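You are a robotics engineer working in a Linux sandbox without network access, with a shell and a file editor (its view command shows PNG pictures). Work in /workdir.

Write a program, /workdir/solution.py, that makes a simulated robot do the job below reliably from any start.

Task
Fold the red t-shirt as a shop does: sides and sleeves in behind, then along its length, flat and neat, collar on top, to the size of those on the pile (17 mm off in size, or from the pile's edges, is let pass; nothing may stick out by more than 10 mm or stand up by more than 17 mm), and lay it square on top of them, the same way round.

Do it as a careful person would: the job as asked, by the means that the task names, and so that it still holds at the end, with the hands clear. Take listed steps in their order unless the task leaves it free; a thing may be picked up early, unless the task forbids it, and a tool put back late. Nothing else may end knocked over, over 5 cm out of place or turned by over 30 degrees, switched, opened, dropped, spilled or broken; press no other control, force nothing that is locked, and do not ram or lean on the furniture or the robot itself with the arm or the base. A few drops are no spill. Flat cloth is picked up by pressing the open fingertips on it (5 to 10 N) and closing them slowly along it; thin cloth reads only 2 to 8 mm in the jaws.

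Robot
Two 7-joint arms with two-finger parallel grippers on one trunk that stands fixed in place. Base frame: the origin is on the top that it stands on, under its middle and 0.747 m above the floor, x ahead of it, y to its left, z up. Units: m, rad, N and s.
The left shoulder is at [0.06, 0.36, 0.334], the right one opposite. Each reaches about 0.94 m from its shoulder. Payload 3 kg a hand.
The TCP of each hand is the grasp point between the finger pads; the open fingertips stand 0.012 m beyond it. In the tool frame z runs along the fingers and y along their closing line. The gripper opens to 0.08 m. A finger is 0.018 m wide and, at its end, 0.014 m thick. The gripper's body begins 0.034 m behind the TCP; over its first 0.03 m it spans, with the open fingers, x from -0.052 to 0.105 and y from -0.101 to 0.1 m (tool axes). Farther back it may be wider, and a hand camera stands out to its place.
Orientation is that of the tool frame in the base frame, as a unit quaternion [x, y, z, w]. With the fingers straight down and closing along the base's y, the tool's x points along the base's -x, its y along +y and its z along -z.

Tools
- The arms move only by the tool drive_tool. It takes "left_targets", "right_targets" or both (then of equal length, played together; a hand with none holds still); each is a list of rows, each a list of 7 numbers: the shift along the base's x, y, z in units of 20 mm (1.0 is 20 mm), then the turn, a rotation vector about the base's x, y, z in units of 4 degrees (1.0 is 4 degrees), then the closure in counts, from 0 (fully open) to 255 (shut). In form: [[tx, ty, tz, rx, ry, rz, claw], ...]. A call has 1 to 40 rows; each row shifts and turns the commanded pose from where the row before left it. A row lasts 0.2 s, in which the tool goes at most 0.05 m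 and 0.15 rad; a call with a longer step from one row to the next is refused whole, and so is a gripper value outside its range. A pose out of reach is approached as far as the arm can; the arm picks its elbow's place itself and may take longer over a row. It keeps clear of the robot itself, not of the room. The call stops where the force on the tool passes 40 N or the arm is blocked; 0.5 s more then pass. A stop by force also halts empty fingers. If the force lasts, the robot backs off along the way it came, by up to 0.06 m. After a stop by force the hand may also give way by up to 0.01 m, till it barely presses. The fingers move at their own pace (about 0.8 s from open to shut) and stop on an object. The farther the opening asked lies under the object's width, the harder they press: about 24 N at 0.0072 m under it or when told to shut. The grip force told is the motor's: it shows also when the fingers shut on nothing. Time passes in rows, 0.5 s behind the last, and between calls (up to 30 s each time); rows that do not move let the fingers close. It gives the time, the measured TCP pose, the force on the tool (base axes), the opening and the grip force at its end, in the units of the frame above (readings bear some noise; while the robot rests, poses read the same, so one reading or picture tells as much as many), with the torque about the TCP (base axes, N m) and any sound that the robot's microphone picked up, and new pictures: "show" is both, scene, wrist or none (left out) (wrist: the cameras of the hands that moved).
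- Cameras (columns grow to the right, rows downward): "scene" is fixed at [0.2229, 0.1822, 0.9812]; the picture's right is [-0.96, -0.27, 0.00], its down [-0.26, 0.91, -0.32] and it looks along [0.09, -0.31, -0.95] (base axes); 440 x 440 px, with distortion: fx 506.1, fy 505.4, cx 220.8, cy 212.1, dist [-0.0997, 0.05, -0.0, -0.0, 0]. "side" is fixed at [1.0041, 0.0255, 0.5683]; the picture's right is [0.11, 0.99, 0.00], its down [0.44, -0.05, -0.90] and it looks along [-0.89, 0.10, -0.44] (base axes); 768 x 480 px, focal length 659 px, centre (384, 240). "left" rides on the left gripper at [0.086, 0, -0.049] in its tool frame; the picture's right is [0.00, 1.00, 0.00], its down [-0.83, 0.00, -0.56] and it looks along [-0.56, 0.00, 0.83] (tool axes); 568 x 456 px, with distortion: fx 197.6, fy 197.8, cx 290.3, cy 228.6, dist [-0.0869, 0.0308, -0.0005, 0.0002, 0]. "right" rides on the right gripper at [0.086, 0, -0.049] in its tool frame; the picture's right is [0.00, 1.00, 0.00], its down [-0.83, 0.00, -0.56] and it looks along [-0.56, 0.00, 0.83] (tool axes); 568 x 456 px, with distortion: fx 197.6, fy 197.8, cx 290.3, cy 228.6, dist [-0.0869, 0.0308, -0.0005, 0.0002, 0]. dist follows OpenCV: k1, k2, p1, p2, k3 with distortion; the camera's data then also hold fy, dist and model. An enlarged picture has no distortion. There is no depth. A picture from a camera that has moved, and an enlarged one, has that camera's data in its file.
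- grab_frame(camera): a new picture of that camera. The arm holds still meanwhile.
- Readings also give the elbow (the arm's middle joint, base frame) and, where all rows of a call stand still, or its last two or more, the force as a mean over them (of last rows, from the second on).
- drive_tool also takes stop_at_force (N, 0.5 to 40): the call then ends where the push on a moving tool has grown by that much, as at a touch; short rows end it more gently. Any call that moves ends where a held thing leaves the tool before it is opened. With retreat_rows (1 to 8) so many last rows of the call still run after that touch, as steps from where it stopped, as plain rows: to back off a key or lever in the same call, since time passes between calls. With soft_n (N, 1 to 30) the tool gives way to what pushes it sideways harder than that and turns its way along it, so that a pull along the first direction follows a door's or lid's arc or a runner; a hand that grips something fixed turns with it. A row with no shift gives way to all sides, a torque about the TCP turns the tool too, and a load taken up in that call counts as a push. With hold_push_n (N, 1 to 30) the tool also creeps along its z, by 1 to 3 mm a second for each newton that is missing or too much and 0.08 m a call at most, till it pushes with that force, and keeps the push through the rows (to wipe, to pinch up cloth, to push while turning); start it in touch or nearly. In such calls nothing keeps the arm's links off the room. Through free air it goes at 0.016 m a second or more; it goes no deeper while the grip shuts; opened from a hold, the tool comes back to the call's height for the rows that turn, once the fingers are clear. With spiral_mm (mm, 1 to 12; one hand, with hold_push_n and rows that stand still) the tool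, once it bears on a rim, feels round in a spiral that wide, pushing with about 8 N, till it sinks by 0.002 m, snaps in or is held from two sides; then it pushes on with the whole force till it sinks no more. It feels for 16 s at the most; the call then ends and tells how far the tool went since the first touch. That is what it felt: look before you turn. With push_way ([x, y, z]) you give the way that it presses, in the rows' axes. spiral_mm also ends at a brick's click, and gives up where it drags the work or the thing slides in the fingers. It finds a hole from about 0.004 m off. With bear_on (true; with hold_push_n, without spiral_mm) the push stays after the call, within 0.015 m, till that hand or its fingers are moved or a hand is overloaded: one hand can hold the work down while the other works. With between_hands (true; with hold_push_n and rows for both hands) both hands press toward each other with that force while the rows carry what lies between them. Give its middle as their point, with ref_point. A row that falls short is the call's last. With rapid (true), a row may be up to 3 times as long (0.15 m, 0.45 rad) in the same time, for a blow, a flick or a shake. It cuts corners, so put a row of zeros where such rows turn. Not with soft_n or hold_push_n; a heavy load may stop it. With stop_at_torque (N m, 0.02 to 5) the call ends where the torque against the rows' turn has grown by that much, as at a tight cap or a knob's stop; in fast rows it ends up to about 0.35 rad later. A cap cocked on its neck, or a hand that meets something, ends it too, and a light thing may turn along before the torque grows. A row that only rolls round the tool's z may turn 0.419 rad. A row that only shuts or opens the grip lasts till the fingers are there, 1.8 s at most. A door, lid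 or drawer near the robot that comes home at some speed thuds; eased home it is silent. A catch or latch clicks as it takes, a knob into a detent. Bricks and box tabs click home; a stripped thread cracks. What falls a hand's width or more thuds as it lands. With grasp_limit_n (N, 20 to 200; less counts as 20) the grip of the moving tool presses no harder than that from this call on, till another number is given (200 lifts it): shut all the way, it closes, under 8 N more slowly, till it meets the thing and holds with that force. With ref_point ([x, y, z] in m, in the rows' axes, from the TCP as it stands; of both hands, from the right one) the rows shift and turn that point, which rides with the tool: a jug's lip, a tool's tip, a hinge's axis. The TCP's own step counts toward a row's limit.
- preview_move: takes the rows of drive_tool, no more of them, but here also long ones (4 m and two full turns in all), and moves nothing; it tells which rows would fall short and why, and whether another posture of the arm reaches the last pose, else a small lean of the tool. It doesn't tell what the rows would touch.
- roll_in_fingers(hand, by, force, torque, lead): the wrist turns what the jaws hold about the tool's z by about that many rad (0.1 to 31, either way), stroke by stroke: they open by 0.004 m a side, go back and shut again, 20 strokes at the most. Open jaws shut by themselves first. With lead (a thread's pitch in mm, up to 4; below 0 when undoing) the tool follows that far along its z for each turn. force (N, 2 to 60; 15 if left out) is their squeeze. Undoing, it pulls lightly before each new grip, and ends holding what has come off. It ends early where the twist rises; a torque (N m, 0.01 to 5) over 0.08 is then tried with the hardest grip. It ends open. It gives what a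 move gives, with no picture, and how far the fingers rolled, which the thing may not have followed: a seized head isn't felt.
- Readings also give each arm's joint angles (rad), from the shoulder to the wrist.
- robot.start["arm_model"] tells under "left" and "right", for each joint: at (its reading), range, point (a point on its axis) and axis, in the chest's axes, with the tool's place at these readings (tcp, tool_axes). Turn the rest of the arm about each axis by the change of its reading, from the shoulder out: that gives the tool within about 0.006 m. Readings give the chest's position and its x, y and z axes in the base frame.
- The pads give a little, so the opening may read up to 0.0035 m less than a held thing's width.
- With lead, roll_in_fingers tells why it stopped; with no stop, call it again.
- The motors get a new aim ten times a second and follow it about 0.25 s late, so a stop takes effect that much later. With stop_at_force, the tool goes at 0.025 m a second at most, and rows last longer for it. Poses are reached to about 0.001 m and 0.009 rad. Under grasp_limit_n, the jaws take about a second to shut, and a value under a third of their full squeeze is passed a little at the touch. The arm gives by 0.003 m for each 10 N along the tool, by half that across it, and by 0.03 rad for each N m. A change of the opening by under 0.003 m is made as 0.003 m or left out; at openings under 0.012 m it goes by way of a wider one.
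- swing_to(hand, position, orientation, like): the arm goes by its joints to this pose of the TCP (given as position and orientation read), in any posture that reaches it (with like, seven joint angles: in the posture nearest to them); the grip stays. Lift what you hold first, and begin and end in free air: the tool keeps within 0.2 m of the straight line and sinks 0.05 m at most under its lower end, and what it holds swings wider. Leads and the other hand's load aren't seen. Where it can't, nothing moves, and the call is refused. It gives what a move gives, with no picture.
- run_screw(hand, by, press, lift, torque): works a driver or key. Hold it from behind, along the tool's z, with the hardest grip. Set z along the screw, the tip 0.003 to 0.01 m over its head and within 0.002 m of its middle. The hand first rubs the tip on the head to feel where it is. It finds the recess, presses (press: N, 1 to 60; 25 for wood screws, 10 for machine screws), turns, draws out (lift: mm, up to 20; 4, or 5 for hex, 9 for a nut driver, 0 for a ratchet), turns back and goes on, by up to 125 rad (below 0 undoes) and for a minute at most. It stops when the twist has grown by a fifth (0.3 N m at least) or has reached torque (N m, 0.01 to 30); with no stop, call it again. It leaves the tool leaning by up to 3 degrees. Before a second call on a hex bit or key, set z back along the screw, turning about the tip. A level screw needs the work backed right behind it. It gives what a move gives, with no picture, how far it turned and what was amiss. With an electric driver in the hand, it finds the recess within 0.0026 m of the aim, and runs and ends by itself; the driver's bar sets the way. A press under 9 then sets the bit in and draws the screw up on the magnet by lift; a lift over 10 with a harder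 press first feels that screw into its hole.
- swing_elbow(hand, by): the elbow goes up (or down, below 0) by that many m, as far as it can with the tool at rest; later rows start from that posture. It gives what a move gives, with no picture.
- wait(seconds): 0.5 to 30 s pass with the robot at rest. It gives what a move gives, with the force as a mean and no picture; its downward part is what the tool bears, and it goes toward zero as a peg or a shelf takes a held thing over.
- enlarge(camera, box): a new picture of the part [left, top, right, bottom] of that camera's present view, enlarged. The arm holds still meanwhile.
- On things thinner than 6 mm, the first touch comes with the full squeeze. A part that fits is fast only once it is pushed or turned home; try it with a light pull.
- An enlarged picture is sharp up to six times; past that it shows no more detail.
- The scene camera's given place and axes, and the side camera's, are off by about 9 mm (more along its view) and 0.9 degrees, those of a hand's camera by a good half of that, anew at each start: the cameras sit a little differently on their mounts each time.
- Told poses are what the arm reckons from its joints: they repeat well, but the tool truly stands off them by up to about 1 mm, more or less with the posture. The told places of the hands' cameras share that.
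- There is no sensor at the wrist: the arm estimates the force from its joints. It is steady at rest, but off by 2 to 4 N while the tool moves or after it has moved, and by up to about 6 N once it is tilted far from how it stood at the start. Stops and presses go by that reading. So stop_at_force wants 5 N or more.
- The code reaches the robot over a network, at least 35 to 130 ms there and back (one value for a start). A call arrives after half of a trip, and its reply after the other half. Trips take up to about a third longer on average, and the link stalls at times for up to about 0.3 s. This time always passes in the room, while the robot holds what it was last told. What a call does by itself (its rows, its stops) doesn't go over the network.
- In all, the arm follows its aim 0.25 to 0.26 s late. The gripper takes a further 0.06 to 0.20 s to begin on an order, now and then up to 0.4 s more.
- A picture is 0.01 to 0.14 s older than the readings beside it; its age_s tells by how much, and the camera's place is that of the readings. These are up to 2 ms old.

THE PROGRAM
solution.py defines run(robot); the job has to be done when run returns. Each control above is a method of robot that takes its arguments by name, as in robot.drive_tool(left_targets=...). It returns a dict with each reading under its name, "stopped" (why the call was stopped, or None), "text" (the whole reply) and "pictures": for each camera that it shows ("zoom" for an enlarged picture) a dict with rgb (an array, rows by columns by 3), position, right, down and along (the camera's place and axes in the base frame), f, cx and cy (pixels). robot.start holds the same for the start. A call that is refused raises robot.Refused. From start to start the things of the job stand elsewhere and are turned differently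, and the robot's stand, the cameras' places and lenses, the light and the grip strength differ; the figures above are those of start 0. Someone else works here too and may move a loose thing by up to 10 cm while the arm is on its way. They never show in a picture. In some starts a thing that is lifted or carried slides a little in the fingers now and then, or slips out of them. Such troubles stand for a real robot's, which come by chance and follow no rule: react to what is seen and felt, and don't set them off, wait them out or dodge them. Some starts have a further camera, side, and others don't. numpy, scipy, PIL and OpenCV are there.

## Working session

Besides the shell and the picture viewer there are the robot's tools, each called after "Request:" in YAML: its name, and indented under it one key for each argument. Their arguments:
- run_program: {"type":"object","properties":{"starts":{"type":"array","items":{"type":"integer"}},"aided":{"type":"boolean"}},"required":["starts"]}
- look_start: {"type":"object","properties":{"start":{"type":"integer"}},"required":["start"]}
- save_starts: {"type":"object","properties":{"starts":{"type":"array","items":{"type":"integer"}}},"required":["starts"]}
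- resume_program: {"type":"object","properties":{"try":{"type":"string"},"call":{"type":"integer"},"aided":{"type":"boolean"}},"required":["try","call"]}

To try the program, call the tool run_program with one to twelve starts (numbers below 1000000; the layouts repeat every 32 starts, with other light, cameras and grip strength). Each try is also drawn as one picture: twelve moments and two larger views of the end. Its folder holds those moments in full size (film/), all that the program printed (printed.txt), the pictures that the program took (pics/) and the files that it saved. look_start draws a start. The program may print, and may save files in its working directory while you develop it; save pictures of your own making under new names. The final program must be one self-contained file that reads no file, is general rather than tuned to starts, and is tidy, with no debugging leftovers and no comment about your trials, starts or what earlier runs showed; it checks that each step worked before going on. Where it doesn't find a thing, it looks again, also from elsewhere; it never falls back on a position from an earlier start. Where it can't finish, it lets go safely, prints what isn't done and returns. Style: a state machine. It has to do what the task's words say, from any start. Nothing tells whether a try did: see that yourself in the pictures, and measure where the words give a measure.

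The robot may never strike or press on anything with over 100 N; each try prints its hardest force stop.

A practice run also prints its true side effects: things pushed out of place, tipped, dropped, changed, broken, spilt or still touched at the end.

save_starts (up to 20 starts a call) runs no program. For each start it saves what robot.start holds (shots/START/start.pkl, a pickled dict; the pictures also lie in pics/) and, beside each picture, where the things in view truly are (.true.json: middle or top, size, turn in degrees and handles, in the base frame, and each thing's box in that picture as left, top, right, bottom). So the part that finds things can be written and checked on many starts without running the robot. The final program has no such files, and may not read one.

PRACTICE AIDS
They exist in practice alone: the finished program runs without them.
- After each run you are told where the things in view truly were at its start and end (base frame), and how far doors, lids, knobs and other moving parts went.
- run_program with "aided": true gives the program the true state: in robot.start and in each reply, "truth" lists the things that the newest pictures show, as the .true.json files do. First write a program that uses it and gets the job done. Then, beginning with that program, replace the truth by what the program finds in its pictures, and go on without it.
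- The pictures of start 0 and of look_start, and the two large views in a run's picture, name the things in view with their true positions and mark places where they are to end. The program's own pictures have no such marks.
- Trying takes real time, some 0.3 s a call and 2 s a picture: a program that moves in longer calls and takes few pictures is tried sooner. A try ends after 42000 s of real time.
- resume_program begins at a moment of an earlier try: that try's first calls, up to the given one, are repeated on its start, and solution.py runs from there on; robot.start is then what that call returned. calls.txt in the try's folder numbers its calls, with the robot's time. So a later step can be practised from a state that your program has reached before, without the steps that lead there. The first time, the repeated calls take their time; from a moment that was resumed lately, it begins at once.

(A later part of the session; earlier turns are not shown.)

```bash
cd /workdir/dev; sed -n 330,571p m40_hands.py
```

```text
            misses = self.misses(start)
            square = direction(closing + 90 + 90 * (misses == 2 and norm(apart(start)) < 5))
            return Grip(start, heading(square) - 90, 15, opening + 0.006 * misses,
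                        apart(start) @ square * square + 1.5 * unit(start - end))

        def arc(start, end):
            middle, level = (start + end) / 2, self.table.height + 0.008
            ways = [Way(at(middle + (start - middle) * math.cos(a), level + 0.75 * norm(start - middle) * math.sin(a)),
                        speed=0.15) for a in np.radians([45, 90, 135])]
            ways[1].give, ways[1].lean = (15, 20, 20), apart(start)
            return ways + [Way(at(end, self.table.height + thickness), give=(15, 20, 12),
                               lean=20 * unit(end - start) + apart(start), speed=0.12)]

        orders = sorted((dict(zip(HANDS, np.array(order))) for order in (spans, spans[::-1])),
                        key=lambda order: sum(self.awkward(h, span, 0).sum() - 20 * SIDE[h] * span[0, 1]
                                              for h, span in order.items()))
        return [ways for order in orders for ways in self.pinching(
            {h: grip(*span) for h, span in order.items()}, {h: arc(*span) for h, span in order.items()})]

    def sliding(self, places, frame, goal):
        """The ways to slide cloth from one frame to another with both hands, on two of these places of its own."""
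        turn, middle = wrap(goal.angle - frame.angle), places.mean(axis=0)
        steps = int(abs(turn) // 15) + 1
        paths = np.array([frame.toward(goal, share, middle).place(places) for share in np.linspace(0, 1, steps + 1)])
        left, right = ((self.awkward(h, paths, 0) + excess(0.035 - self.table.inset(paths))).max(axis=0) for h in HANDS)
        apart = paths[:, :, None] - paths[:, None]
        prices = left[:, None] + right + (0.3 * excess(0.24 - np.linalg.norm(apart, axis=-1))
                                          + 0.02 * excess(0.15 - apart[..., 1])).max(axis=0)
        # Cloth that trails behind a hand stays smooth; far ahead of both hands it wrinkles.
        drifts = Frame((0, 0), frame.angle + turn / 2).own(paths[-1, ::3] - paths[0, ::3])
        drifts /= np.maximum(np.linalg.norm(drifts, axis=1, keepdims=True), 0.05)
        offsets = places[::3] - places[:, None]
        ahead = (np.linalg.norm(offsets, axis=-1) * np.linalg.norm(drifts, axis=1) + (offsets * drifts).sum(axis=-1)) / 2
        prices += 3 * excess(np.minimum(ahead[:, None], ahead) - 0.05).mean(axis=-1)
        options, pairs = [], np.indices(prices.shape).reshape(2, -1).T
        for pair in pairs[scattered(places[pairs].reshape(-1, 4), prices.ravel(), 8)]:
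            options += self.pinching(
                {h: Grip(paths[0, i], heading(paths[:, i].mean(axis=0) - self.body.arms[h].foot) + 90 - turn / 2, 60, 0.02)
                 for h, i in zip(HANDS, pair)},
                {h: [Way(at(place, self.table.height), spin=turn / steps, speed=0.1) for place in paths[1:, i]]
                 for h, i in zip(HANDS, pair)})
        return options

    def stroking(self, frame, flap, width, half=BODY):
        """The ways to stroke open a flap of this width, while the other hand holds the shirt down from behind."""
        rim, way = FLAPS[flap]
        first, last = frame.place(rim.mean(axis=0) + np.outer([-min(2 * width + 0.035, 0.275), 0.025], way))
        opening = min(0.7 * norm(rim[-1] - rim[0]), 0.075)
        level, along, options = self.table.height, unit(last - first), []
        holds = frame.place(Grid((0.025, 0.04 - half), (0.22 + 0.11 * abs(way[1]), half - 0.03), 0.02).xy.reshape(-1, 2))
        gaps = np.linalg.norm(first - holds, axis=1) + 1e-6
        prices = (0.3 * excess(0.24 - gaps) + 0.1 * excess(0.93 - (first - holds) @ along / gaps)
                  + excess(0.04 - self.table.inset(holds)))
        for hand in self.nearest_first(last):
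            holder = OTHER[hand]
            crossed = 0.02 * excess(0.1 - SIDE[holder] * (holds - first)[:, 1])
            for hold in holds[scattered(holds, prices + crossed + self.awkward(holder, holds, 0), 2)]:
                options += self.pinching(
                    {holder: self.easy_grip(holder, hold, 0.05), hand: Grip(first, heading(along) + 90, 12, opening, 5 * along)},
                    {holder: [Way(at(hold, level))] * 2,
                     hand: [Way(at(place, level + SKIM), speed=0.1) for place in (first, last)]})
        return options

    def laying(self, frame, level, pile, hands=HANDS):
        """The ways to lift a folded shirt by its fold and lay it on a pile, collar end first.

        The pinches reach in as far as the sleeves, so that the side folds don't swing open as it hangs.
        """
        goal, hang = pile.frame, pile.top + HANGING
        turn = wrap(goal.angle - frame.angle)
        halfway = Frame((frame.place([0.08, 0]) + goal.place([0.225, 0])) / 2, frame.angle + turn / 2)
        halfway.origin[0] = max(halfway.origin[0], 0.3)
        steps = [(frame, 0.04, level + 0.1, 0, 15), (frame, 0.08, hang + 0.03, 0, 25),
                 (halfway, 0, hang + 0.04, turn / 2, 30), (goal, 0.217, hang + 0.03, turn / 2, 35),
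                 (goal, 0.207, hang, 0, 35), (goal, 0.115, hang - 0.092, 0, 30), (goal, BITE - 0.024, pile.top + 0.014, 0, 12)]
        grips, ways = {}, {}
        for hand in hands:
            side = SIDE[hand] * np.sign(goal.axes[1, 1]) * (len(hands) - 1)
            grips[hand] = Grip(frame.place([BITE / 2 - 0.004, 0.05 * side]), frame.angle, 3 + 5 * abs(side),
                               BITE + 0.008, 15 * side * frame.axes[1])
            ways[hand] = [Way(at(site.place([along, 0.05 * side]), height), give=(3 * abs(side), 12, roll), spin=spin,
                              lean=20 * side * site.axes[1], speed=0.15, rows=8 if height == hang else 3)
                          for site, along, height, spin, roll in steps]
        return self.pinching(grips, ways, level)

    def dragging(self, legs):
        """The ways to draw the pile through these shifts, by a hand on its top."""
        places, top = self.pile.middle + np.array(legs), self.pile.top
        return [ways for hand in self.nearest_first(places[0]) for ways in self.pinching(
            {hand: Grip(self.pile.middle, heading(places[0] - self.body.arms[hand].foot) + 90, 60, 0.075)},
            {hand: [Way(at(self.pile.middle, top), rows=4)] + [Way(at(place, top), speed=0.08) for place in places]}, top)]

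    def patting(self, place, opening, play):
        """The ways to press on the top of the pile at this place, with the fingers across it to within so many degrees."""
        grip, top = Grip(place, self.pile.frame.angle + 90, play, opening), self.pile.top
        return [ways for hand in self.nearest_first(place) for ways in self.pinching({hand: grip}, {hand: [Way(at(place, top))]}, top)]

    def nearest_first(self, place):
        return sorted(HANDS, key=lambda hand: norm(place - self.body.arms[hand].foot))

    def cost(self, options, enough=14.0, pile=None):
        """The cost of the easiest of these moves with the pile standing so; infinite where there is no way."""
        self.body.pile = pile or self.pile
        try:
            return self.body.plan(options, enough).cost
        except NoWay:
            return math.inf
        finally:
            self.body.pile = self.pile

    def holds(self, hand):
        return self.body.now[hand].claw == SHUT and self.body.opening(hand) > 0.0008

    def misses(self, place):
        """How often a pinch near this place has taken no cloth since the last one that held."""
        return min(3, sum(norm(place - missed) < 0.07 for missed in self.missed))

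    def yielded(self, hand):
        """How far the fingertips stand above the place that they are told."""
        return self.body.tip(hand)[2] - self.body.now[hand].pose[2]

    def press(self, ways, thickness):
        """Goes gently down toward these waypoints till the fingertips bear on cloth of at most this thickness.

        The push is felt by how far the arm gives. Gives the places to tell the hands for a light push. These
        always lie above the table top, on which the closing fingers would judder.
        """
        body = self.body
        floors = {h: touching(w) for h, w in ways.items()}
        self.check(body.move({h: [Way(floors[h] + (thickness + left) * UP, claw=w.claw, speed=speed)
                                  for left, speed in ((0.024, 0.15), (0.009, 0.04), (0.004, 0.013))] for h, w in ways.items()}))
        unloaded, free = {h: np.clip(self.yielded(h), -0.004, 0.001) for h in ways}, body.last
        lowest = {h: self.table.height + tip_rise(w.pitch) + 0.0005 - unloaded[h] for h, w in ways.items()}

        def bears(hand):
            force = body.last[hand + "_ft_force"][2] - free[hand + "_ft_force"][2]
            return (self.yielded(hand) - unloaded[hand] > (0.0008 if force > 2 else 0.0016)
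                    or body.now[hand].pose[2] < lowest[hand] + 0.0002)

        for _ in range(round((thickness + 0.02) / 0.0025)):
            steps = {h: [Way(at(floors[h], max(body.now[h].pose[2] - 0.0025, lowest[h])))] for h in ways if not bears(h)}
            if not steps:
                return {h: at(floors[h], max(body.tip(h)[2] - unloaded[h] - LIGHT_PUSH, lowest[h])) for h in ways}
            if body.fell_short():
                break
            self.check(body.move(steps))
        raise Trouble("the fingertips found nothing to bear on")

    def touch(self, plan, outline, thickness):
        """Sets the fingertips on the cloth as planned, unless it has been moved. Gives the places for a light push."""
        self.begin(plan)
        # A tall heap looks different from close by, so the second look is trusted.
        self.doubt = bool(outline) and not self.doubt and not all(self.unmoved(outline, h, w[2].tip) for h, w in plan.ways.items())
        if self.doubt:
            raise Trouble("the t-shirt is no longer where it was seen")
        return self.press({h: w[2] for h, w in plan.ways.items()}, thickness)

    def pinch(self, plan, outline, thickness):
        """Takes the grips of a plan. Gives the rest of the plan."""
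        body, tips = self.body, self.touch(plan, outline, thickness)
        for _ in range(4):
            openings = np.arange(max(map(body.opening, tips)), 0.012, -0.006)
            # Cloth that buckles between the closing fingers may stop the move.
            stopped = body.move({h: [Way(tip, claw=claw_for(opening)) for opening in openings]
                                 + [Way(claw=SHUT), Way(tip + 0.011 * UP)] for h, tip in tips.items()})
            if not stopped:
                break
        self.check(stopped)
        empty = [tip[:2] for hand, tip in tips.items() if not self.holds(hand)]
        self.missed = self.missed + empty if empty else []
        if empty:
            raise Trouble("a pinch took no cloth")
        return part(plan.ways, 3)

    def push(self, plan, outline, thickness, force=None):
        """Sets the open fingertips on cloth and takes them along a plan from that height, lightly or with this force."""
        body, tips = self.body, self.touch(plan, outline, thickness)
        ways = {h: [Way(w.tip + tip - plan.ways[h][2].tip, w.yaw, w.pitch, w.roll, EXACT, rows=w.rows, speed=w.speed)
                    for w in plan.ways[h][2:]] for h, tip in tips.items()}
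        options = {"hold_push_n": force, "push_way": [0, 0, -1]} if force else {}
        self.check(body.move(part(ways, 0, -3), jolts=3, **options))
        self.leave(ways)
        body.take_reading(body.last, ways if force else ())

    def drag(self, shift, thickness, cloth=None):
        """Draws the pile along by this shift, round the outline of cloth on the table."""
        bend = self.routes(shift[None], cloth)[1][0]
        self.stand_aside(self.nearest_first(self.pile.middle + bend)[1])
        self.push(self.body.plan(self.dragging((bend, shift + LAG * unit(shift - bend)))), None, thickness, FIRM_PUSH)
        self.set_pile(self.pile.moved(shift))

    def carry(self, ways):
        """Carries the pinched cloth along the rest of a plan and lets go of it."""
        self.check(self.body.move(part(ways, 0, -3)))
        if not all(self.holds(hand) for hand in ways):
            raise Trouble("the cloth slipped out of the fingers")
        self.leave(ways)

    def leave(self, ways):
        """Makes the last steps of a plan, which open the hands and lift them, as far as there is room."""
        self.check(self.try_moves(part(ways, -3, last) for last in (None, -1, -2)))

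    def try_moves(self, moves):
        """Makes the first of these moves that there is room for, on the model and as the robot sees it."""
        stopped = None
        for ways in moves:
            with contextlib.suppress(NoWay):
                stopped = self.body.move(ways)
                if not (stopped and self.body.fell_short()):
                    break
                self.body.raise_elbows(ways)
        return stopped

    def let_go(self):
        """Puts down on the table whatever is held, opens the hands and lifts them clear."""
        body, level = self.body, self.table.height
        holding = [h for h in HANDS if self.holds(h)]
        if holding and max(body.tip(h)[2] for h in holding) > level + 0.05:
            middle = np.mean([body.tip(h) for h in holding], axis=0)
            shift = at(self.open_place(holding[0]) - middle[:2], 0)
            self.try_moves({h: [Way(body.tip(h) + share * shift, give=FREE),
                                Way(at(body.tip(h) + share * shift, level + height), give=FREE)] for h in holding}
                           for height in (0.05, 0.1) for share in (1.0, 0.7, 0.4))
        body.move({h: [Way(claw=claw_for(0.04))] for h in HANDS})
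        self.lift()

    def lift(self):
        """Raises the hands that are low, and takes them apart."""
        body = self.body
        for hand in sorted(HANDS, key=lambda h: -body.tip(h)[2]):
            tip = body.tip(hand)
            outward, apart = unit(tip[:2] - body.arms[hand].foot), unit((tip - body.tip(OTHER[hand]))[:2])
            shifts = 0.04 * apart, 0.06 * outward, 0.1 * direction(0), -0.08 * outward
            self.try_moves({hand: [Way(tip + at(shift, 0.1) / 4), Way(at(tip[:2] + shift, body.table + height), give=give)]}
                           for height in (0.2, 0.1) if body.table + height > tip[2] + 0.02
                           for give in (FREE, None) for shift in shifts)

    def withdraw(self):
        """Takes each hand toward a place in front of its own shoulder, in the posture that the arm has."""
        for hand in HANDS:
            tip, home = self.body.tip(hand), np.array([0.36, 0.42 * SIDE[hand], 0.38])
            self.try_moves({hand: [Way(tip + share * (home - tip), give=FREE)]} for share in (1.0, 0.6, 0.3))
```

```bash
cd /workdir/dev; sed -n 1,340p m50_job.py
```

```text
# ----------------------------------------------------------------------------------------------
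# The job, as a state machine: each state does one step and gives the state that follows.
# ----------------------------------------------------------------------------------------------

THICKNESS, TOLERANCE, STICKING_OUT = 0.021, 0.017, 0.01
# How much longer and wider a shirt ends up, patted flat on the pile, than its creases are laid apart.
SPREADING = np.array([0.007, 0.016])
# The side folds open most at the shoulders, so they are laid closer there: by this much for each metre up from the middle.
TAPER = 0.046
# How much farther the pile's rounded rim reaches than it looks from above, and how well a length is measured.
RIM, ACCURACY = np.array([[0.0025, 0.0025], [0.0055, 0.0025]]), 0.0035
# How much farther in a side's crease comes to lie than halfway between the pinch and where it is let go.
SIDE_DRIFT = 0.008
# For each degree that it is pinched askew: how much more is taken of a sleeve, and how far a folded shirt hangs aside.
SLEEVE_LOSS, SWAY = 0.001, 0.0007
# How far ahead of the robot the shirt is spread, and the radius of the room that it takes.
WORK_AHEAD, WORK_RADIUS = 0.3, 0.26
PILE_SHIFTS = Grid((-0.26, -0.46), (0.33, 0.47), 0.02).xy.reshape(-1, 2).round(3)
# How far a hand shifts sideways between the pictures that give a height.
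STEREO = (-0.05, 0.05, 0.0)
MOST_STEPS, MOST_TROUBLES, MOST_SLIDES, MOST_PATS = 260, 30, 4, 12
# The steps that have to be left for a shirt to be taken off the pile and folded anew.
STEPS_TO_REDO = 80


def cheapest(choices, cost, enough):
    """The lowest cost and its choice; the search ends at one that is low enough."""
    best = (math.inf, None)
    for choice in choices:
        best = min(best, (cost(choice), choice), key=lambda pair: pair[0])
        if best[0] < enough:
            break
    return best


class Fold:
    """A fold in the shirt's own axes.

    Each span is a place to pinch and the place to lay it on. The fingers close along one heading and from this opening,
    and let go at this height. For each degree that they close askew, the last span is made shorter by the loss.
    """

    def __init__(self, spans, closing, opening, height, price=0.0, loss=0.0):
        self.spans, self.closing, self.opening, self.height = spans, closing, opening, height
        self.price, self.loss = price, loss
        self.crease = spans.mean(axis=1)
        if closing:
            self.crease[:, 0] = 0.0, SHOULDER


class Job:
    def __init__(self, robot):
        self.bench = Bench(robot)
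        self.body = self.bench.body
        self.outline = self.frame = self.goal = self.home = self.shift = self.size = None
        self.released, self.edges, self.creases = {}, {}, {}
        self.stroked, self.bumps = [], []
        self.slides = self.pats = self.rejects = self.relapses = self.stuck = 0
        self.draws, self.spreads = 1, 0
        self.gauged = self.ridged = False
        self.resume = self.survey
        self.undone = "the t-shirt is not folded"

    def run(self):
        state, troubles = self.resume, 0
        for steps_left in range(MOST_STEPS, 0, -1):
            try:
                state = state()
            except Trouble as trouble:
                print(f"{state.__name__}: {trouble}")
                troubles, self.stuck = troubles + 1, self.stuck + 1
                if isinstance(trouble, Lost) or troubles == MOST_TROUBLES:
                    break
                if isinstance(trouble, Untidy) and self.resume == self.check_pile and steps_left < STEPS_TO_REDO:
                    break
                if isinstance(trouble, Untidy) or self.stuck > 5 and self.resume in (self.check_folds, self.locate_pile):
                    self.resume, self.undone = self.make_room, "the t-shirt is not folded"
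                    self.draws, self.stuck = 2, 0
                state = self.recover
            if state is None:
                return
        self.give_up()

    def recover(self):
        self.bench.let_go()
        return self.resume

    def give_up(self):
        try:
            self.bench.let_go()
            if self.home is not None:
                self.return_pile()
        except Trouble as trouble:
            print(f"clearing up: {trouble}")
        print(f"Not done: {self.undone}.")

    # Getting to know the place

    def survey(self):
        """Finds the table's edge and the pile from high up."""
        bench, body = self.bench, self.body
        for view in WIDE_VIEWS:
            bench.view(*view)
            pictures = [bench.picture(h) for h in HANDS]
            if view is WIDE_VIEWS[0]:
                table = bench.table = Table(pictures, body.table)
                # A top that ends right in front of the robot has open room beyond it; a deep one may stand against a wall.
                ahead = table.far + (0.35 if table.far < 0.58 else 0.0)
                behind = max(-table.normal @ arm.foot for arm in body.arms.values())
                body.walls = [(table.normal, ahead), (-table.normal, behind + 0.28)]
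            try:
                bench.set_pile(Pile(pictures, bench.table))
            except Trouble:
                continue
            bench.table.find_sides(pictures, bench.pile.frame.place(packet_pattern()))
            self.resume = self.size_up if self.gauged else self.gauge
            return self.resume
        raise Lost("the pile is not in sight")

    def gauge(self):
        """Touches a bare spot of the table with each hand, and sets its camera right by the fingertips."""
        bench, body = self.bench, self.body
        cloth = bench.look(0.02).points[::40]
        ring = [[*(0.1 * direction(a)), 0] for a in range(0, 360, 45)]
        heights = []
        for hand in HANDS:
            def price(origins, _):
                gaps = np.linalg.norm(origins[:, None] - cloth, axis=2).min(axis=1)
                return excess(0.12 - gaps) + 10 * np.linalg.norm(origins - [0.4, 0.1 * SIDE[hand]], axis=1)

            spot = bench.sites([0], ring, {hand: [[0, 0, 0]]}, price, 1)[0].origin
            plan = body.plan([{hand: [Way(at(spot, HOVER), heading(spot - body.arms[hand].foot), give=(30, 10, 0), claw=0),
                                      Way(at(spot, 0.012)), Way(at(spot, -0.025), speed=0.006), Way(at(spot, HOVER))]}])
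            bench.begin(plan)
            bench.check(body.move(part(plan.ways, 0, 2)))
            self.place_camera(hand)
            if not body.move(part(plan.ways, 2, 3), stop_at_force=6):
                raise Trouble("the table top was not felt")
            heights.append(body.tip(hand)[2] - tip_rise(body.now[hand].pose[4]))
            bench.check(body.move(part(plan.ways, 3)))
            bench.rest()
        body.table = bench.table.height = float(np.mean(heights))
        return self.align_cameras

    def place_camera(self, hand):
        pose = self.body.measured(hand)
        around = pose[:3] + np.array([[x, y, 0] for x in (-0.03, 0.025) for y in (-0.07, 0.07)]) @ rotation(pose).T
        self.bench.camera_shifts[hand] += camera_shift(self.bench.enlarged(hand, self.bench.picture(hand), around), pose)

    def align_cameras(self):
        """Turns each hand about its camera, and sets the camera's axes right so that its pictures agree."""
        bench, body = self.bench, self.body
        self.resume, self.gauged = self.survey, True
        shots = {h: [(bench.picture(h), body.measured(h))] for h in HANDS}
        for yaw, pitch in ((-40, 18), (0, -15), (40, 18)):
            turned = rotation([0, 0, 0, yaw, pitch, 0])
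            bench.check(body.move({h: [Way(picture.position + turned @ ((pose[:3] - picture.position) @ rotation(pose)),
                                           yaw, pitch, give=EXACT)] for h, ((picture, pose), *_) in shots.items()}))
            for hand in HANDS:
                shots[hand].append((bench.picture(hand), body.measured(hand)))
        bench.camera_turns = {h: camera_turn(*zip(*shots[h]), bench.table.height) for h in HANDS}
        return self.survey

    def size_up(self):
        """Measures the height of the pile, and the size to fold to."""
        bench, pile = self.bench, self.bench.pile
        self.resume = self.survey
        pictures = bench.measure_pile(STEREO)
        pile.top += np.median(pile.surface(pictures, -0.03, 0.03)[:, 2]) + ROUNDING / 2
        pile.measure(pictures[-1:], bench.table)
        self.size = pile.size - SPREADING
        return self.make_room

    def make_room(self):
        """Draws the pile aside if it stands where the shirt has to be spread."""
        bench, pile = self.bench, self.bench.pile
        self.resume = self.make_room
        # On a narrow top that lies askew, the room is on its wider side.
        middle = WORK_AHEAD * np.array([1, -bench.table.normal[1] * np.interp(bench.table.far, [0.35, 0.45], [1.2, 0])])
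        if pile.beside(middle) > WORK_RADIUS:
            return self.inspect
        outline = bench.look()
        outline = outline if pile.beside(outline.middle) > 0.03 else None
        hand, places = bench.nearest_first(pile.middle)[0], pile.middle + PILE_SHIFTS
        prices = (bench.routes(PILE_SHIFTS, outline)[0] + excess(WORK_RADIUS + 0.07 - pile.beside(middle - PILE_SHIFTS))
                  + 3 * bench.awkward(hand, places, pile.top)
                  + excess(0.13 - bench.table.inset(places), *[places @ normal + 0.22 - far for normal, far in self.body.walls[:1]]))
        self.shift_pile(PILE_SHIFTS[prices.argmin()], 0.025, outline)
        return self.inspect

    def shift_pile(self, shift, thickness, cloth=None):
        """Draws the pile along and looks where it has got to."""
        bench = self.bench
        self.home = bench.pile.middle if self.home is None else self.home
        bench.drag(shift, thickness, cloth)
        seen, = bench.look_at_pile(is_blue if cloth else is_red_or_blue)
        if seen.area < 0.02:
            raise Trouble("the pile is not in sight")
        off = np.diff(bench.pile.overhang(seen.points), axis=0)[0] / 2 @ bench.pile.frame.axes
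        bench.set_pile(bench.pile.moved(off))
        if norm(off) > 0.03:
            raise Trouble("the pile has not come all the way")

    # Spreading the shirt out

    def inspect(self):
        """Looks at the unfolded shirt and chooses the next step."""
        self.resume, self.edges = self.inspect, {}
        outline = self.outline = self.bench.look()
        if self.bench.pile.beside(outline.points).min() < -0.02 or self.stuck > 5:
            return self.gather
        if self.draws or self.stuck > 2:
            return self.draw_out
        self.frame = outline.hem()
        if self.frame is not None:
            self.released = {hand: self.frame.place(SLEEVE_TIP * [1, SIDE[hand]]) for hand in HANDS}
            self.spreads = 0
            whole, flaps = outline.refine(self.frame, pattern()), self.flaps()
            if self.front_up():
                return self.turn_round
            # A collar that two strokes have not brought out lies underneath.
            if flaps and (0 in flaps or self.flap_width(0) < 0.06):
                return self.smooth
            if max(map(self.flap_width, range(len(FLAPS)))) < 0.03 + 0.007 * self.rejects and whole.scale.min() > 0.92:
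                self.frame = Frame(whole.origin, whole.angle)
                return self.fold_side
            self.rejects += bool(self.stroked)
        return self.spread if self.spreads < 2 and self.far_corners() else self.draw_out

    def front_up(self):
        """Whether the print on the chest shows. On a flap that lies over the back it shows only in part, or nearer to the hem."""
        return (self.outline.printed > (0.0026 if 0 in self.flaps() else 0.0015)
                and self.frame.own(self.outline.print_points)[:, 0].mean() > 0.222)

    def lowest_corners(self):
        """The corners that hung down while two hands held the shirt, the lowest one first."""
        hull = self.outline.hull()
        drops = (hull - self.released["right"]) @ perp(self.released["left"] - self.released["right"])
        return hull[np.argsort(-drops)[:max(1, np.sum(drops > 0.6 * drops.max()))]]

    def far_corners(self):
        """The two corners farthest apart, the left one first, but not the same two again; None if they are too close."""
        hull, again = self.outline.hull(), len(self.released) == 2
        pair = max(itertools.product(self.lowest_corners() if again else hull, hull), key=lambda p: norm(p[0] - p[1]))
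        left, right = sorted(pair, key=lambda corner: -corner[1])
        return (left, right) if norm(left - right) > (0.36 if again else 0.41) and left[1] > right[1] + 0.1 else None

    def lead_corner(self):
        """The corner to draw the shirt out by, and the hand for it: the one that hung lowest, if the shirt has hung."""
        if len(self.released) == 1:
            (hand, place), = self.released.items()
            return self.outline.farthest(place), OTHER[hand]
        if len(self.released) == 2:
            # Now and then the farther hand takes it, so that the same tangle doesn't come round again.
            corner, self.relapses = self.lowest_corners()[0], self.relapses + 1
            return corner, self.bench.nearest_first(corner)[self.relapses % 3 == 0]
        return self.outline.farthest(self.outline.middle), "right"

    def handle(self, plan, thickness):
        """Pinches, carries and lets go as planned."""
        ways = self.bench.pinch(plan, self.outline, thickness)
        self.released = {}
        self.bench.carry(ways)
        self.stuck = 0

    def shake_out(self, plan):
        self.handle(plan, 0.008)
        self.draws, self.spreads = max(self.draws - 1, 0), self.spreads + 1 if len(plan.ways) == 2 else 0
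        self.released = {hand: ways[-3].tip[:2] for hand, ways in plan.ways.items()}
        self.stroked, self.slides = [], 0
        return self.inspect

    def farther(self, place):
        """How much farther from the edge to pinch near this place, for the pinches that failed there."""
        return 0.005 * self.bench.misses(place)

    def corner_grip(self, corner, inset, turn, play, opening):
        """A grip on a corner, clear of the table's edge, with the fingers closing so many degrees off the way that it points."""
        table, farther = self.bench.table, self.farther(corner)
        place, outward = self.outline.tip(corner, inset + farther)
        return Grip(place - max(0, 0.016 + farther - table.inset(place)) * table.normal, outward + turn, play, opening + farther)

    def gather(self):
        """Brings the shirt to the free part of the table as a heap."""
        bench, floor = self.bench, self.bench.table.height
        level, lift = floor, 0.06 if bench.pile.beside(self.outline.points).min() > 0 else 0.35
        if bench.pile.beside(self.outline.points).max() < 0.09:
            self.outline, level = *bench.look_at_pile(is_red), bench.pile.top
        outline = self.outline
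        inner = outline.points[outline.depth(outline.points) > 0.5 * outline.depths[outline.mask].max()][::10]
        places = {h: inner[np.argmin(bench.awkward(h, inner, level) - 30 * outline.depth(inner)
                                     + excess(0.04 - bench.table.inset(inner)))] for h in HANDS}
        hand = min(HANDS, key=lambda h: bench.awkward(h, places[h], level) - SIDE[h] * places[h][1])
        place, goal = places[hand], bench.open_place(hand)
        bench.stand_aside(OTHER[hand])
        self.handle(self.body.plan(bench.pinching(
            {hand: bench.easy_grip(hand, place, 0.05)},
            {hand: [Way(at(place, level + lift)), Way(at(goal, level + lift), give=FREE), Way(at(goal, floor + 0.04))]},
            level)), 0.03)
        return self.inspect

    def draw_out(self):
        """Lifts the shirt by one corner and lays it down at full length, which shows the corner opposite."""
        return self.draw(*self.lead_corner())

    def turn_round(self):
        """Draws the shirt out with its sides changed over, so that it comes to lie on its other face next time."""
        own = self.frame.own(self.outline.points)
        return self.draw(self.outline.points[np.argmax(own[:, 1] + 0.1 * own[:, 0])], "right")

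    def draw(self, corner, hand):
        bench, grip = self.bench, self.corner_grip(corner, 0.012, 90, 12, 0.032)
        if bench.awkward(hand, grip.place, 0) + bench.crowded(grip.place, 0.01) > 6:
            return self.gather
        bench.stand_aside(OTHER[hand])
        try:
            plan = self.body.plan(bench.drawing(hand, grip, self.outline.middle))
        except NoWay:
            return self.gather
        return self.shake_out(plan)

    def spread(self):
        """Hangs the shirt between two corners and lays it down away from the robot."""
        # The first time, the shirt hangs doubled from a diagonal, and would slide off if that were laid at the table's edge.
        margin = 0.012 if self.spreads else 0.05
        for turns in ((0, 0), (0, 90), (90, 0)):
            grips = {hand: self.corner_grip(corner, 0.016, turn, 45, 0.036)
                     for hand, corner, turn in zip(HANDS, self.far_corners(), turns)}
            try:
                plan = self.body.plan(self.bench.spreading(grips, turns, margin), 25)
            except NoWay:
                continue
            return self.shake_out(plan)
        return self.draw_out

    def flap_width(self, flap):
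        rim, way = FLAPS[flap]
        return np.percentile(self.outline.shortfall(self.frame.place(rim), way @ self.frame.axes), 70)
```

```bash
cd /workdir/dev; sed -n 340,670p m50_job.py
```

```text
        return np.percentile(self.outline.shortfall(self.frame.place(rim), way @ self.frame.axes), 70)

    def flaps(self):
        """The widths of the flaps that are worth a stroke, by their numbers; that of the collar is 0."""
        widths = {flap: self.flap_width(flap) for flap, (_, way) in enumerate(FLAPS)
                  if self.stroked.count(flap) < 2 and np.sign(way[1]) not in self.edges}
        return {flap: width for flap, width in widths.items() if width > 0.02 + 0.007 * self.stroked.count(flap)}

    def smooth(self):
        """Slides the shirt to where it can be folded, and strokes open its upper edge, which lands folded over."""
        bench, frame = self.bench, self.frame
        flap, width = max(self.flaps().items(), key=lambda pair: pair[1] - 0.06 * abs(FLAPS[pair[0]][1][1]) ** 0.5)
        if not (self.stroked or self.edges or self.slides):
            hands = {h: [[0.06, 0, 0], [LENGTH + 0.04, 0, 0]] for h in HANDS}
            self.goal = self.fold_site(self.side_folds(pattern()), hands,
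                                       lambda site: bench.cost(bench.stroking(site, flap, width), 25))[1] or frame
            if frame.offset(self.goal, HALF_SHIRT) > 0.025:
                return self.slide
        try:
            plan = self.body.plan(bench.stroking(frame, flap, width, self.size[1] / 2 if self.edges else BODY), 40)
        except NoWay:
            self.stroked.append(flap)
        else:
            bench.push(plan, self.outline, 0.004 + 0.004 * len(self.edges))
        self.stroked.append(flap)
        return self.resume

    # Folding

    def shape(self):
        return pattern(self.edges.get(-1, -1.0), self.edges.get(1, 1.0))

    def check_folds(self):
        """Finds the shirt as it should lie by now, measures its side folds and chooses the next fold."""
        self.resume = self.check_folds
        outline = self.outline = self.bench.look()
        fitted = outline.fit(self.shape(), self.frame.angle + np.arange(-60, 61, 4))
        frame = self.frame = Frame(fitted.origin, fitted.angle)
        if outline.agreement(frame.place(self.shape()), 0.015).mean() < 0.5:
            raise Untidy("the t-shirt has lost its shape")
        if not self.edges and self.front_up():
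            return self.turn_round
        for side, wanted in self.edges.items():
            edge = outline.edge(frame, 1, side, 0.02, 0.39)
            self.creases[side] = np.poly1d(np.polyfit(*edge.T, 1) if len(edge) > 25 else [wanted])
            if (np.abs(edge[:, 1] - wanted) > 0.025).any():
                raise Untidy("a side fold is not straight")
        if self.flaps():
            return self.smooth
        return self.fold_side if len(self.edges) < 2 else self.fold_length

    def side_folds(self, own):
        """The side folds to choose from, for a shirt with these places of its own. The nearer the hem, the better."""
        folds, table = [], self.bench.table
        for side, along in itertools.product([s for s in (1, -1) if s not in self.edges], (0.0, 0.03, 0.06)):
            half, spans = own * [1, side], []
            for corner, slope, inset in (([along, BODY], 1.0, [0.012, -0.009]), (SLEEVE_TIP, 0.3, [-0.003, -0.012])):
                # A corner that hangs over the table's edge is taken to be where it belongs, and has to be slid in first.
                if table.inset(self.frame.place(np.multiply(corner, [1, side]))) > -0.015:
                    corner = half[np.argmax(half[:, 1] - slope * np.abs(half[:, 0] - corner[0]))]
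                place = np.add(corner, inset) + np.sign(inset) * self.farther(self.frame.place(np.multiply(corner, [1, side])))
                width = self.size[1] - TAPER * (place[0] - 0.19)
                crease = side * self.creases[-side](place[0]) + width if self.edges else width / 2
                spans.append([place, [place[0], 2 * (crease + SIDE_DRIFT) - place[1]]])
            folds.append(Fold(np.array(spans) * [1, side], 90, 0.026, 0.014, 1.3 * excess(along), SLEEVE_LOSS))
        return folds

    def fold_side(self):
        """Folds a side in over the back, sleeve and all."""
        self.resume = self.check_folds
        fold = self.make_fold(self.side_folds(self.frame.own(self.outline.points)))
        if fold is None:
            return self.slide
        side = int(np.sign(fold.spans[0, 0, 1]))
        self.edges[side] = fold.spans[..., 1].mean() - side * SIDE_DRIFT
        return self.check_folds

    def fold_length(self):
        """Folds the upper half back over the lower one, so that the collar comes to lie on top."""
        outline, frame = self.outline, self.frame
        own, middle, shoulders = frame.own(outline.points), (self.creases[1] + self.creases[-1]) / 2, []
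        for side in (1, -1):
            edge = outline.edge(frame, 1, side, 0.37, 0.395)[:, 1]
            place = np.array([SHOULDER + 0.006, (np.median(edge) if len(edge) else self.creases[side](SHOULDER)) - side * 0.018])
            if outline.shows(frame.place([place]))[0]:
                place[0] = own[np.abs(own[:, 1] - place[1]) < 0.002, 0].max()
            shoulders.append(place)
        # Shoulders that lie rolled over look lower than they are, so the pattern has an equal say.
        crease, spans = (np.mean(shoulders, axis=0)[0] + SHOULDER) / 2 - self.size[0], []
        for shoulder in shoulders:
            along, across = shoulder - [0.033 + self.farther(frame.place(shoulder)), 0]
            spans.append([[along, across], [2 * crease - along, across + middle(2 * crease - along) - middle(along)]])
        if self.make_fold([Fold(np.array(spans), 0, 0.034, 0.022)]) is None:
            return self.slide
        self.frame, self.shift = Frame(frame.place([crease, middle(crease)]), frame.angle + 180), None
        return self.locate_pile

    def fold_price(self, fold, site, shifts=0.0):
        """A rough price for a fold with the shirt lying in this frame, or shifted from there."""
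        bench, spans, prices = self.bench, site.place(fold.spans) + shifts, []
        for left, right in itertools.permutations(np.moveaxis(spans, -3, 0)):
            prices.append(bench.awkward("left", left, 0) + bench.awkward("right", right, 0)
                          + 0.05 * excess(right[..., 1] - left[..., 1] + 0.15 - 0.6 * np.linalg.norm(left - right, axis=-1)))
        grips, ends = spans[..., 0, :], site.place([fold.crease]) + shifts
        return (fold.price + np.min(np.sum(prices, axis=-1), axis=0) + excess(-0.01 - bench.table.inset(ends)).sum(axis=(-1, -2))
                + 4 * excess(0.03 - bench.table.inset(grips), 0.09 - grips[..., 0]).sum(axis=-1))

    def fold_options(self, folds, site):
        """The most promising of these folds with the shirt lying in this frame, and the ways to make it."""
        fold = min(folds, key=lambda f: self.fold_price(f, site))
        spans = site.place(fold.spans)
        on_table = self.bench.table.inset(spans[:, 0]).min() > 0.012
        return fold, self.bench.folding(spans, site.angle + fold.closing, fold.opening, fold.height) if on_table else []

    def fold_cost(self, folds, site):
        fold, options = self.fold_options(folds, site)
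        return fold.price + self.bench.cost(options, 25)

    def fold_site(self, folds, hands=None, first=lambda site: 0.0):
        """The cost of one of these folds where the shirt would lie best for it, and its frame there.

        hands and first give the places and the cost of a move that comes before the fold.
        """
        bench, frame, cloth = self.bench, self.frame, self.shape()[::10]
        middle, loose = cloth.mean(axis=0), np.isin(np.sign(cloth[:, 1]), list(self.edges), invert=True)

        def price(origins, angle):
            turn = Frame((0, 0), angle)
            hanging = np.maximum(0, -bench.table.inset(origins[:, None] + turn.place(cloth))).mean(axis=1)
            shifts = origins + turn.place(middle) - frame.place(middle)
            halfway = Frame(frame.place(middle), (angle + frame.angle) / 2).place(cloth - middle) + shifts[:, None] / 2
            return (np.min([self.fold_price(fold, turn, origins[:, None, None]) for fold in folds], axis=0)
                    + ((angle - frame.angle) / (40 if self.edges else 20)) ** 2 + 500 * hanging + 30 * excess(hanging - 0.025)
                    + 0.02 * excess(np.linalg.norm(shifts, axis=1)) + 0.3 * bench.crowded(halfway, -0.01, 0.15).sum(axis=1))

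        turns = np.arange(-108, 109, 6) if self.edges else np.arange(-60, 61, 5)
        return cheapest(bench.sites(frame.angle + turns, np.c_[cloth, 0.3 * loose], hands or {}, price, 10),
                        lambda site: max(self.fold_cost(folds, site), first(site)), 35)

    def make_fold(self, folds):
        """Makes one of these folds and gives it. Where there is no room, gives None and sets the goal to slide the shirt to."""
        here = self.fold_cost(folds, self.frame)
        if here == math.inf and self.slides and self.frame.offset(self.goal, self.shape()) < 0.005:
            here, self.frame = self.fold_cost(folds, self.goal), self.goal
        if here > 50 and self.slides < MOST_SLIDES:
            there, self.goal = self.fold_site(folds)
            if there < 0.6 * here:
                return None
        if here == math.inf:
            raise Untidy("there is no room to fold the t-shirt where it lies")
        fold, options = self.fold_options(folds, self.frame)
        plan, (start, end) = self.body.plan(options, 25), self.frame.place(fold.spans[-1])
        hand = min(HANDS, key=lambda h: norm(plan.ways[h][2].tip[:2] - start))
        askew = min(abs(skew(plan.ways[hand], self.frame.angle + fold.closing)), 35)
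        self.body.adjust(plan, {hand: fold.loss * askew * unit(start - end)}, 5)
        self.handle(plan, 0.002 if len(self.edges) < 2 else 0.006)
        self.slides, self.stroked = 0, list(set(self.stroked))
        return fold

    def slide(self):
        """Slides the flat shirt toward where there is room for the next step."""
        bench = self.bench
        places = self.frame.own(self.outline.grid.xy[::16, ::16].reshape(-1, 2))
        places = places[(self.outline.depth(self.frame.place(places)) > 0.025) & (places[:, 0] < 0.38)]
        goals = [self.frame.toward(self.goal, share, places.mean(axis=0)) for share in (1.0, 0.6, 0.35)]
        choices = ((goal, bench.sliding(places, self.frame, goal)[ranks]) for ranks in (slice(12), slice(12, None)) for goal in goals)
        choice = cheapest(choices, lambda choice: bench.cost(choice[1], 20), 60)[1]
        if choice:
            bench.push(self.body.plan(choice[1], 20), self.outline, 0.002 + 0.005 * len(self.edges))
            self.frame = choice[0]
        self.slides += 1 if choice else MOST_SLIDES
        return self.resume

    # Laying the shirt on the pile

    def locate_pile(self):
        """Looks at the pile again, and finds how far it has to come for both hands to reach over it."""
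        self.resume = self.locate_pile
        self.bench.rest()
        self.bench.measure_pile()
        if self.shift is None:
            self.shift = self.pile_shift()
        return self.check_packet

    def pile_shift(self):
        bench, pile = self.bench, self.bench.pile

        def cost(shift):
            stand = pile.moved(shift)
            over = bench.cost(bench.laying(stand.frame, stand.top + 0.05, stand), pile=stand) + 8 * shift.any()
            return max(over, self.pickup_site(shift)[0] / 2) if over < 40 else 2 * over

        prices, reach = bench.routes(PILE_SHIFTS)[0], 0
        for hand in HANDS:
            across = SIDE[hand] * np.sign(pile.frame.axes[1, 1]) * 0.05
            for along, height in ((0.03, 0.08), (0.225, 0.26)):
                reach += bench.awkward(hand, pile.frame.place([along, across]) + PILE_SHIFTS, height)
        shifts = PILE_SHIFTS[scattered(PILE_SHIFTS, prices + 0.15 * reach, 3) + scattered(PILE_SHIFTS, prices + reach, 7)]
        shift = cheapest([np.zeros(2), *shifts], cost, 30)[1]
        return np.zeros(2) if shift is None else shift

    def in_the_way(self, xy, shift):
        """A price for cloth at these places while the pile is drawn along by this shift."""
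        legs = (self.bench.routes(shift[None])[1][0], shift)
        return sum(excess(0.025 - self.bench.pile.beside(xy - leg)).sum(axis=-1) for leg in legs) * shift.any()

    def pickup_cost(self, site, shift):
        bench, stand = self.bench, self.bench.pile.moved(shift)
        if self.in_the_way(site.place(packet_pattern()[::10]), shift) > 4:
            return math.inf
        return bench.cost(bench.laying(site, bench.table.height, stand), 25, stand)

    def pickup_site(self, shift):
        """The cost of carrying the folded shirt to the shifted pile from where it would lie best for that, and its frame there."""
        bench, pile, cloth = self.bench, self.bench.pile, packet_pattern()[::10]

        def price(origins, angle):
            return ((wrap(angle - pile.frame.angle) / 25) ** 2 + (wrap(angle - self.frame.angle) / 50) ** 2
                    + 3 * self.in_the_way(origins[:, None] + Frame((0, 0), angle).place(cloth), shift)
                    + 20 * np.linalg.norm(origins + 0.11 * direction(angle) - [0.35, 0], axis=1))

        grips = {h: [[0.03, SIDE[h] * np.sign(pile.frame.axes[1, 1]) * 0.05, 0]] for h in HANDS}
        sites = bench.sites(pile.frame.angle + np.arange(-60, 61, 12), np.c_[cloth, 0 * cloth[:, 0]], grips, price, 10)
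        return cheapest(sites, lambda site: self.pickup_cost(site, shift), 45)

    def check_packet(self):
        """Measures the folded shirt on the table and chooses what has to be moved before it can go on the pile."""
        bench = self.bench
        self.resume = self.locate_pile
        outline = self.outline = bench.look(0.012)
        fitted = outline.fit(packet_pattern(bench.pile.size), self.frame.angle + np.arange(-40, 41, 4))
        self.frame = Frame(fitted.origin, fitted.angle)
        longer, wider = np.ptp(self.frame.own(outline.points), axis=0) - self.size - SPREADING
        # A collar that stands up makes the shirt look short, and falls flat when it is carried.
        if not (-0.05 < longer < 0.04 and -0.026 < wider < 0.016) or outline.printed < 0.001:
            raise Untidy("the folded t-shirt has not got the size of the others, with its front on top")
        self.undone = "the folded t-shirt does not lie on the pile"
        here = self.pickup_cost(self.frame, self.shift)
        if here > 50 * (1 + self.slides) and self.slides < MOST_SLIDES:
            there, self.goal = self.pickup_site(self.shift)
            if there < 0.7 * here:
                return self.slide
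        return self.fetch_pile if self.shift.any() and here < math.inf else self.carry

    def fetch_pile(self):
        """Draws the pile to where both hands reach over it."""
        shift, self.shift = self.shift, None
        self.shift_pile(shift, 0.008, self.outline)
        self.shift = np.zeros(2)
        return self.locate_pile

    def carry(self):
        """Lays the folded shirt on the pile: with both hands, which keeps it flatter, or else with one."""
        bench, pile, level = self.bench, self.bench.pile, self.bench.table.height
        try:
            plan = self.body.plan(bench.laying(self.frame, level, pile), 25)
        except NoWay:
            hand = bench.nearest_first(pile.middle)[0]
            bench.stand_aside(OTHER[hand])
            plan = self.body.plan(bench.laying(self.frame, level, pile, [hand]))
        # A shirt that is pinched askew hangs to one side, so the hands go that much to the other.
        askew = np.clip(np.mean([skew(ways, self.frame.angle) for ways in plan.ways.values()]), -13, 13)
        self.body.adjust(plan, dict.fromkeys(plan.ways, SWAY * askew * pile.frame.axes[1]), 7)
        ways = bench.pinch(plan, self.outline, 0.012)
        self.resume, self.ridged, self.pats = self.check_pile, len(ways) == 1, 0
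        bench.carry(ways)
        return self.check_pile

    def check_pile(self):
        """Measures how far the shirt stands up, and compares its edges with those of the pile under it."""
        bench, pile = self.bench, self.bench.pile
        self.resume = self.check_pile
        if not self.pats:
            bench.rest()
        pictures = bench.look_down(pile.middle, pile.top, STEREO)
        shirt, both = bench.look_at_pile(is_red, is_red_or_blue, pictures=pictures[-1:])
        if not shirt.area or pile.beside(shirt.points).min() > 0:
            return self.check_packet
        self.undone = "the t-shirt does not lie flat and square on the pile"
        self.outline, beyond = shirt, pile.overhang(shirt.points) - RIM
        surface = pile.surface(pictures, 0.0, 0.06)
        surface = surface[shirt.depth(surface[:, :2]) > 0.012] - THICKNESS * UP
        standing = np.percentile(surface[:, 2], 99) if len(surface) else math.inf
        sticking = shirt.protrusion(pile.frame, pile.size)
        print(f"edges beyond those of the pile: {np.round(1000 * beyond.T).astype(int).tolist()} mm, "
              f"sticking out: {1000 * sticking:.0f} mm, standing up: {1000 * standing:.0f} mm")
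        off = max(np.abs([*beyond, beyond.sum(axis=0)]).max() + ACCURACY, (pile.overhang(both.points) - RIM - beyond).max())
        if off < 2 * TOLERANCE and standing > 0.65 * TOLERANCE and self.pats < MOST_PATS:
            high = surface[surface[:, 2] > 0.55 * TOLERANCE]
            self.bumps = high[scattered(high[:, :2], -high[:, 2], 4), :2]
            return self.pat
        if max(off, standing) > TOLERANCE or sticking > STICKING_OUT:
            # The same cloth spreads in much the same way again, so the next folds make up for half of the misfit.
            if off < 2.5 * TOLERANCE:
                self.size = np.clip(self.size - beyond.sum(axis=0) / 2, *(pile.size - SPREADING + [[-0.012], [0.012]]))
            raise Untidy(self.undone)
        self.undone, self.resume = "the pile is not back in its place", self.finish
        return self.finish

    def pat(self):
        """Presses the bumps flat. A ridge along the front is smoothed instead, by opening the fingers on it."""
        bench = self.bench
        places = bench.pile.frame.place([[0.15, 0], [0.085, 0]]) if self.ridged else self.bumps
        openings = np.arange(0.025, 0.061, 0.007) if self.ridged else [0.02]
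        self.ridged, self.pats = False, self.pats + max(len(places), 3)
        for place in places:
            with contextlib.suppress(NoWay):
                plan = self.body.plan(bench.patting(place, openings[0], 10 if len(openings) > 1 else 60), 40)
                (hand, tip), = bench.touch(plan, None, 0.012).items()
                bench.check(self.body.move({hand: [Way(tip, claw=claw_for(opening)) for opening in openings]
                                            + plan.ways[hand][1::-1]}))
        return self.check_pile

    def return_pile(self):
        """Draws the pile back to where it stood."""
        self.bench.rest()
        if norm(self.home - self.bench.pile.middle) > 0.02:
            self.shift_pile(self.home - self.bench.pile.middle, 0.016)
        self.home, self.pats = None, min(self.pats, MOST_PATS // 2)
        return self.check_pile

    def finish(self):
        if self.home is not None:
            return self.return_pile
        self.bench.rest()
        print("Done: the red t-shirt lies folded on the pile.")
        return None


def run(robot):
    Job(robot).run()
```

```bash
cd /workdir/dev; diff old/ctx17/m40_hands.py m40_hands.py | head -120
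```

```text
9,10c9,10
< # How much deeper a hand pushes into the pile to draw it along, and how far the pile stays behind.
< FIRM_PUSH, LAG = 0.005, 0.004
---
> # With how many newtons a hand pushes on the pile to draw it along, and how far the pile stays behind.
> FIRM_PUSH, LAG = 10, 0.004
29a30,34
> def skew(ways, closing):
>     """By how many degrees the pinch of these waypoints closes off this heading."""
>     return (ways[2].yaw - closing) % 180 - 90
> 
> 
60,67c65,70
<     """Up to so many of the places, by price, with no two close together."""
<     prices = prices.copy()
<     for _ in range(count):
<         if prices.min() == np.inf:
<             return
<         place = places[prices.argmin()]
<         prices[np.linalg.norm(places - place, axis=1) < 0.045] = np.inf
<         yield place
---
>     """The numbers of up to so many of the places, by price, with no two close together."""
>     prices, chosen = prices.copy(), []
>     while len(chosen) < count and prices.min() < np.inf:
>         chosen.append(prices.argmin())
>         prices[np.linalg.norm(places - places[chosen[-1]], axis=1) < 0.045] = np.inf
>     return chosen
137,138c140,143
<         plan = self.body.plan([{hand: [Way(at(Frame(place, yaw).place([0.063, shift]), height + 0.25), yaw, 18, give=EXACT)
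<                                        for shift in shifts]} for yaw in bearing + np.array([0, 30, -30, 70, -70])])
---
>         upright, slanted = ([{hand: [Way(at(Frame(place, yaw).place([ahead, shift]), height + 0.25), yaw, pitch, give=EXACT)
>                                      for shift in shifts]} for yaw in bearing + np.array([0, 30, -30, 70, -70])]
>                             for ahead, pitch in ((0.063, 18), (-0.01, 0)))
>         plan = self.body.plan(upright if self.cost(upright) < math.inf else slanted)
359,360c364,365
<         options = []
<         for pair in zip(*np.unravel_index(np.argsort(prices, axis=None)[:9:4], prices.shape)):
---
>         options, pairs = [], np.indices(prices.shape).reshape(2, -1).T
>         for pair in pairs[scattered(places[pairs].reshape(-1, 4), prices.ravel(), 8)]:
381c386
<             for hold in scattered(holds, prices + crossed + self.awkward(holder, holds, 0), 2):
---
>             for hold in holds[scattered(holds, prices + crossed + self.awkward(holder, holds, 0), 2)]:
399c404
<                  (goal, 0.207, hang, 0, 35), (goal, 0.115, hang - 0.092, 0, 30), (goal, BITE - 0.026, pile.top + 0.014, 0, 12)]
---
>                  (goal, 0.207, hang, 0, 35), (goal, 0.115, hang - 0.092, 0, 30), (goal, BITE - 0.024, pile.top + 0.014, 0, 12)]
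415c420
<             {hand: [Way(at(place, top), speed=0.08) for place in places]}, top)]
---
>             {hand: [Way(at(self.pile.middle, top), rows=4)] + [Way(at(place, top), speed=0.08) for place in places]}, top)]
499,502c504,507
<     def push(self, plan, outline, thickness, deeper=0.0):
<         """Sets the open fingertips on cloth and takes them along a plan from that height."""
<         tips = self.touch(plan, outline, thickness)
<         ways = {h: [Way(w.tip + tip - plan.ways[h][2].tip - deeper * UP, w.yaw, w.pitch, w.roll, EXACT, speed=w.speed)
---
>     def push(self, plan, outline, thickness, force=None):
>         """Sets the open fingertips on cloth and takes them along a plan from that height, lightly or with this force."""
>         body, tips = self.body, self.touch(plan, outline, thickness)
>         ways = {h: [Way(w.tip + tip - plan.ways[h][2].tip, w.yaw, w.pitch, w.roll, EXACT, rows=w.rows, speed=w.speed)
504c509,510
<         self.check(self.body.move(part(ways, 0, -3), jolts=3))
---
>         options = {"hold_push_n": force, "push_way": [0, 0, -1]} if force else {}
>         self.check(body.move(part(ways, 0, -3), jolts=3, **options))
505a512
>         body.take_reading(body.last, ways if force else ())
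526c533,534
<         """Makes the first of these moves that there is room for."""
---
>         """Makes the first of these moves that there is room for, on the model and as the robot sees it."""
>         stopped = None
528,532c536,541
<             try:
<                 return self.body.move(ways)
<             except NoWay:
<                 continue
<         return None
---
>             with contextlib.suppress(NoWay):
>                 stopped = self.body.move(ways)
>                 if not (stopped and self.body.fell_short()):
>                     break
>                 self.body.raise_elbows(ways)
>         return stopped
```

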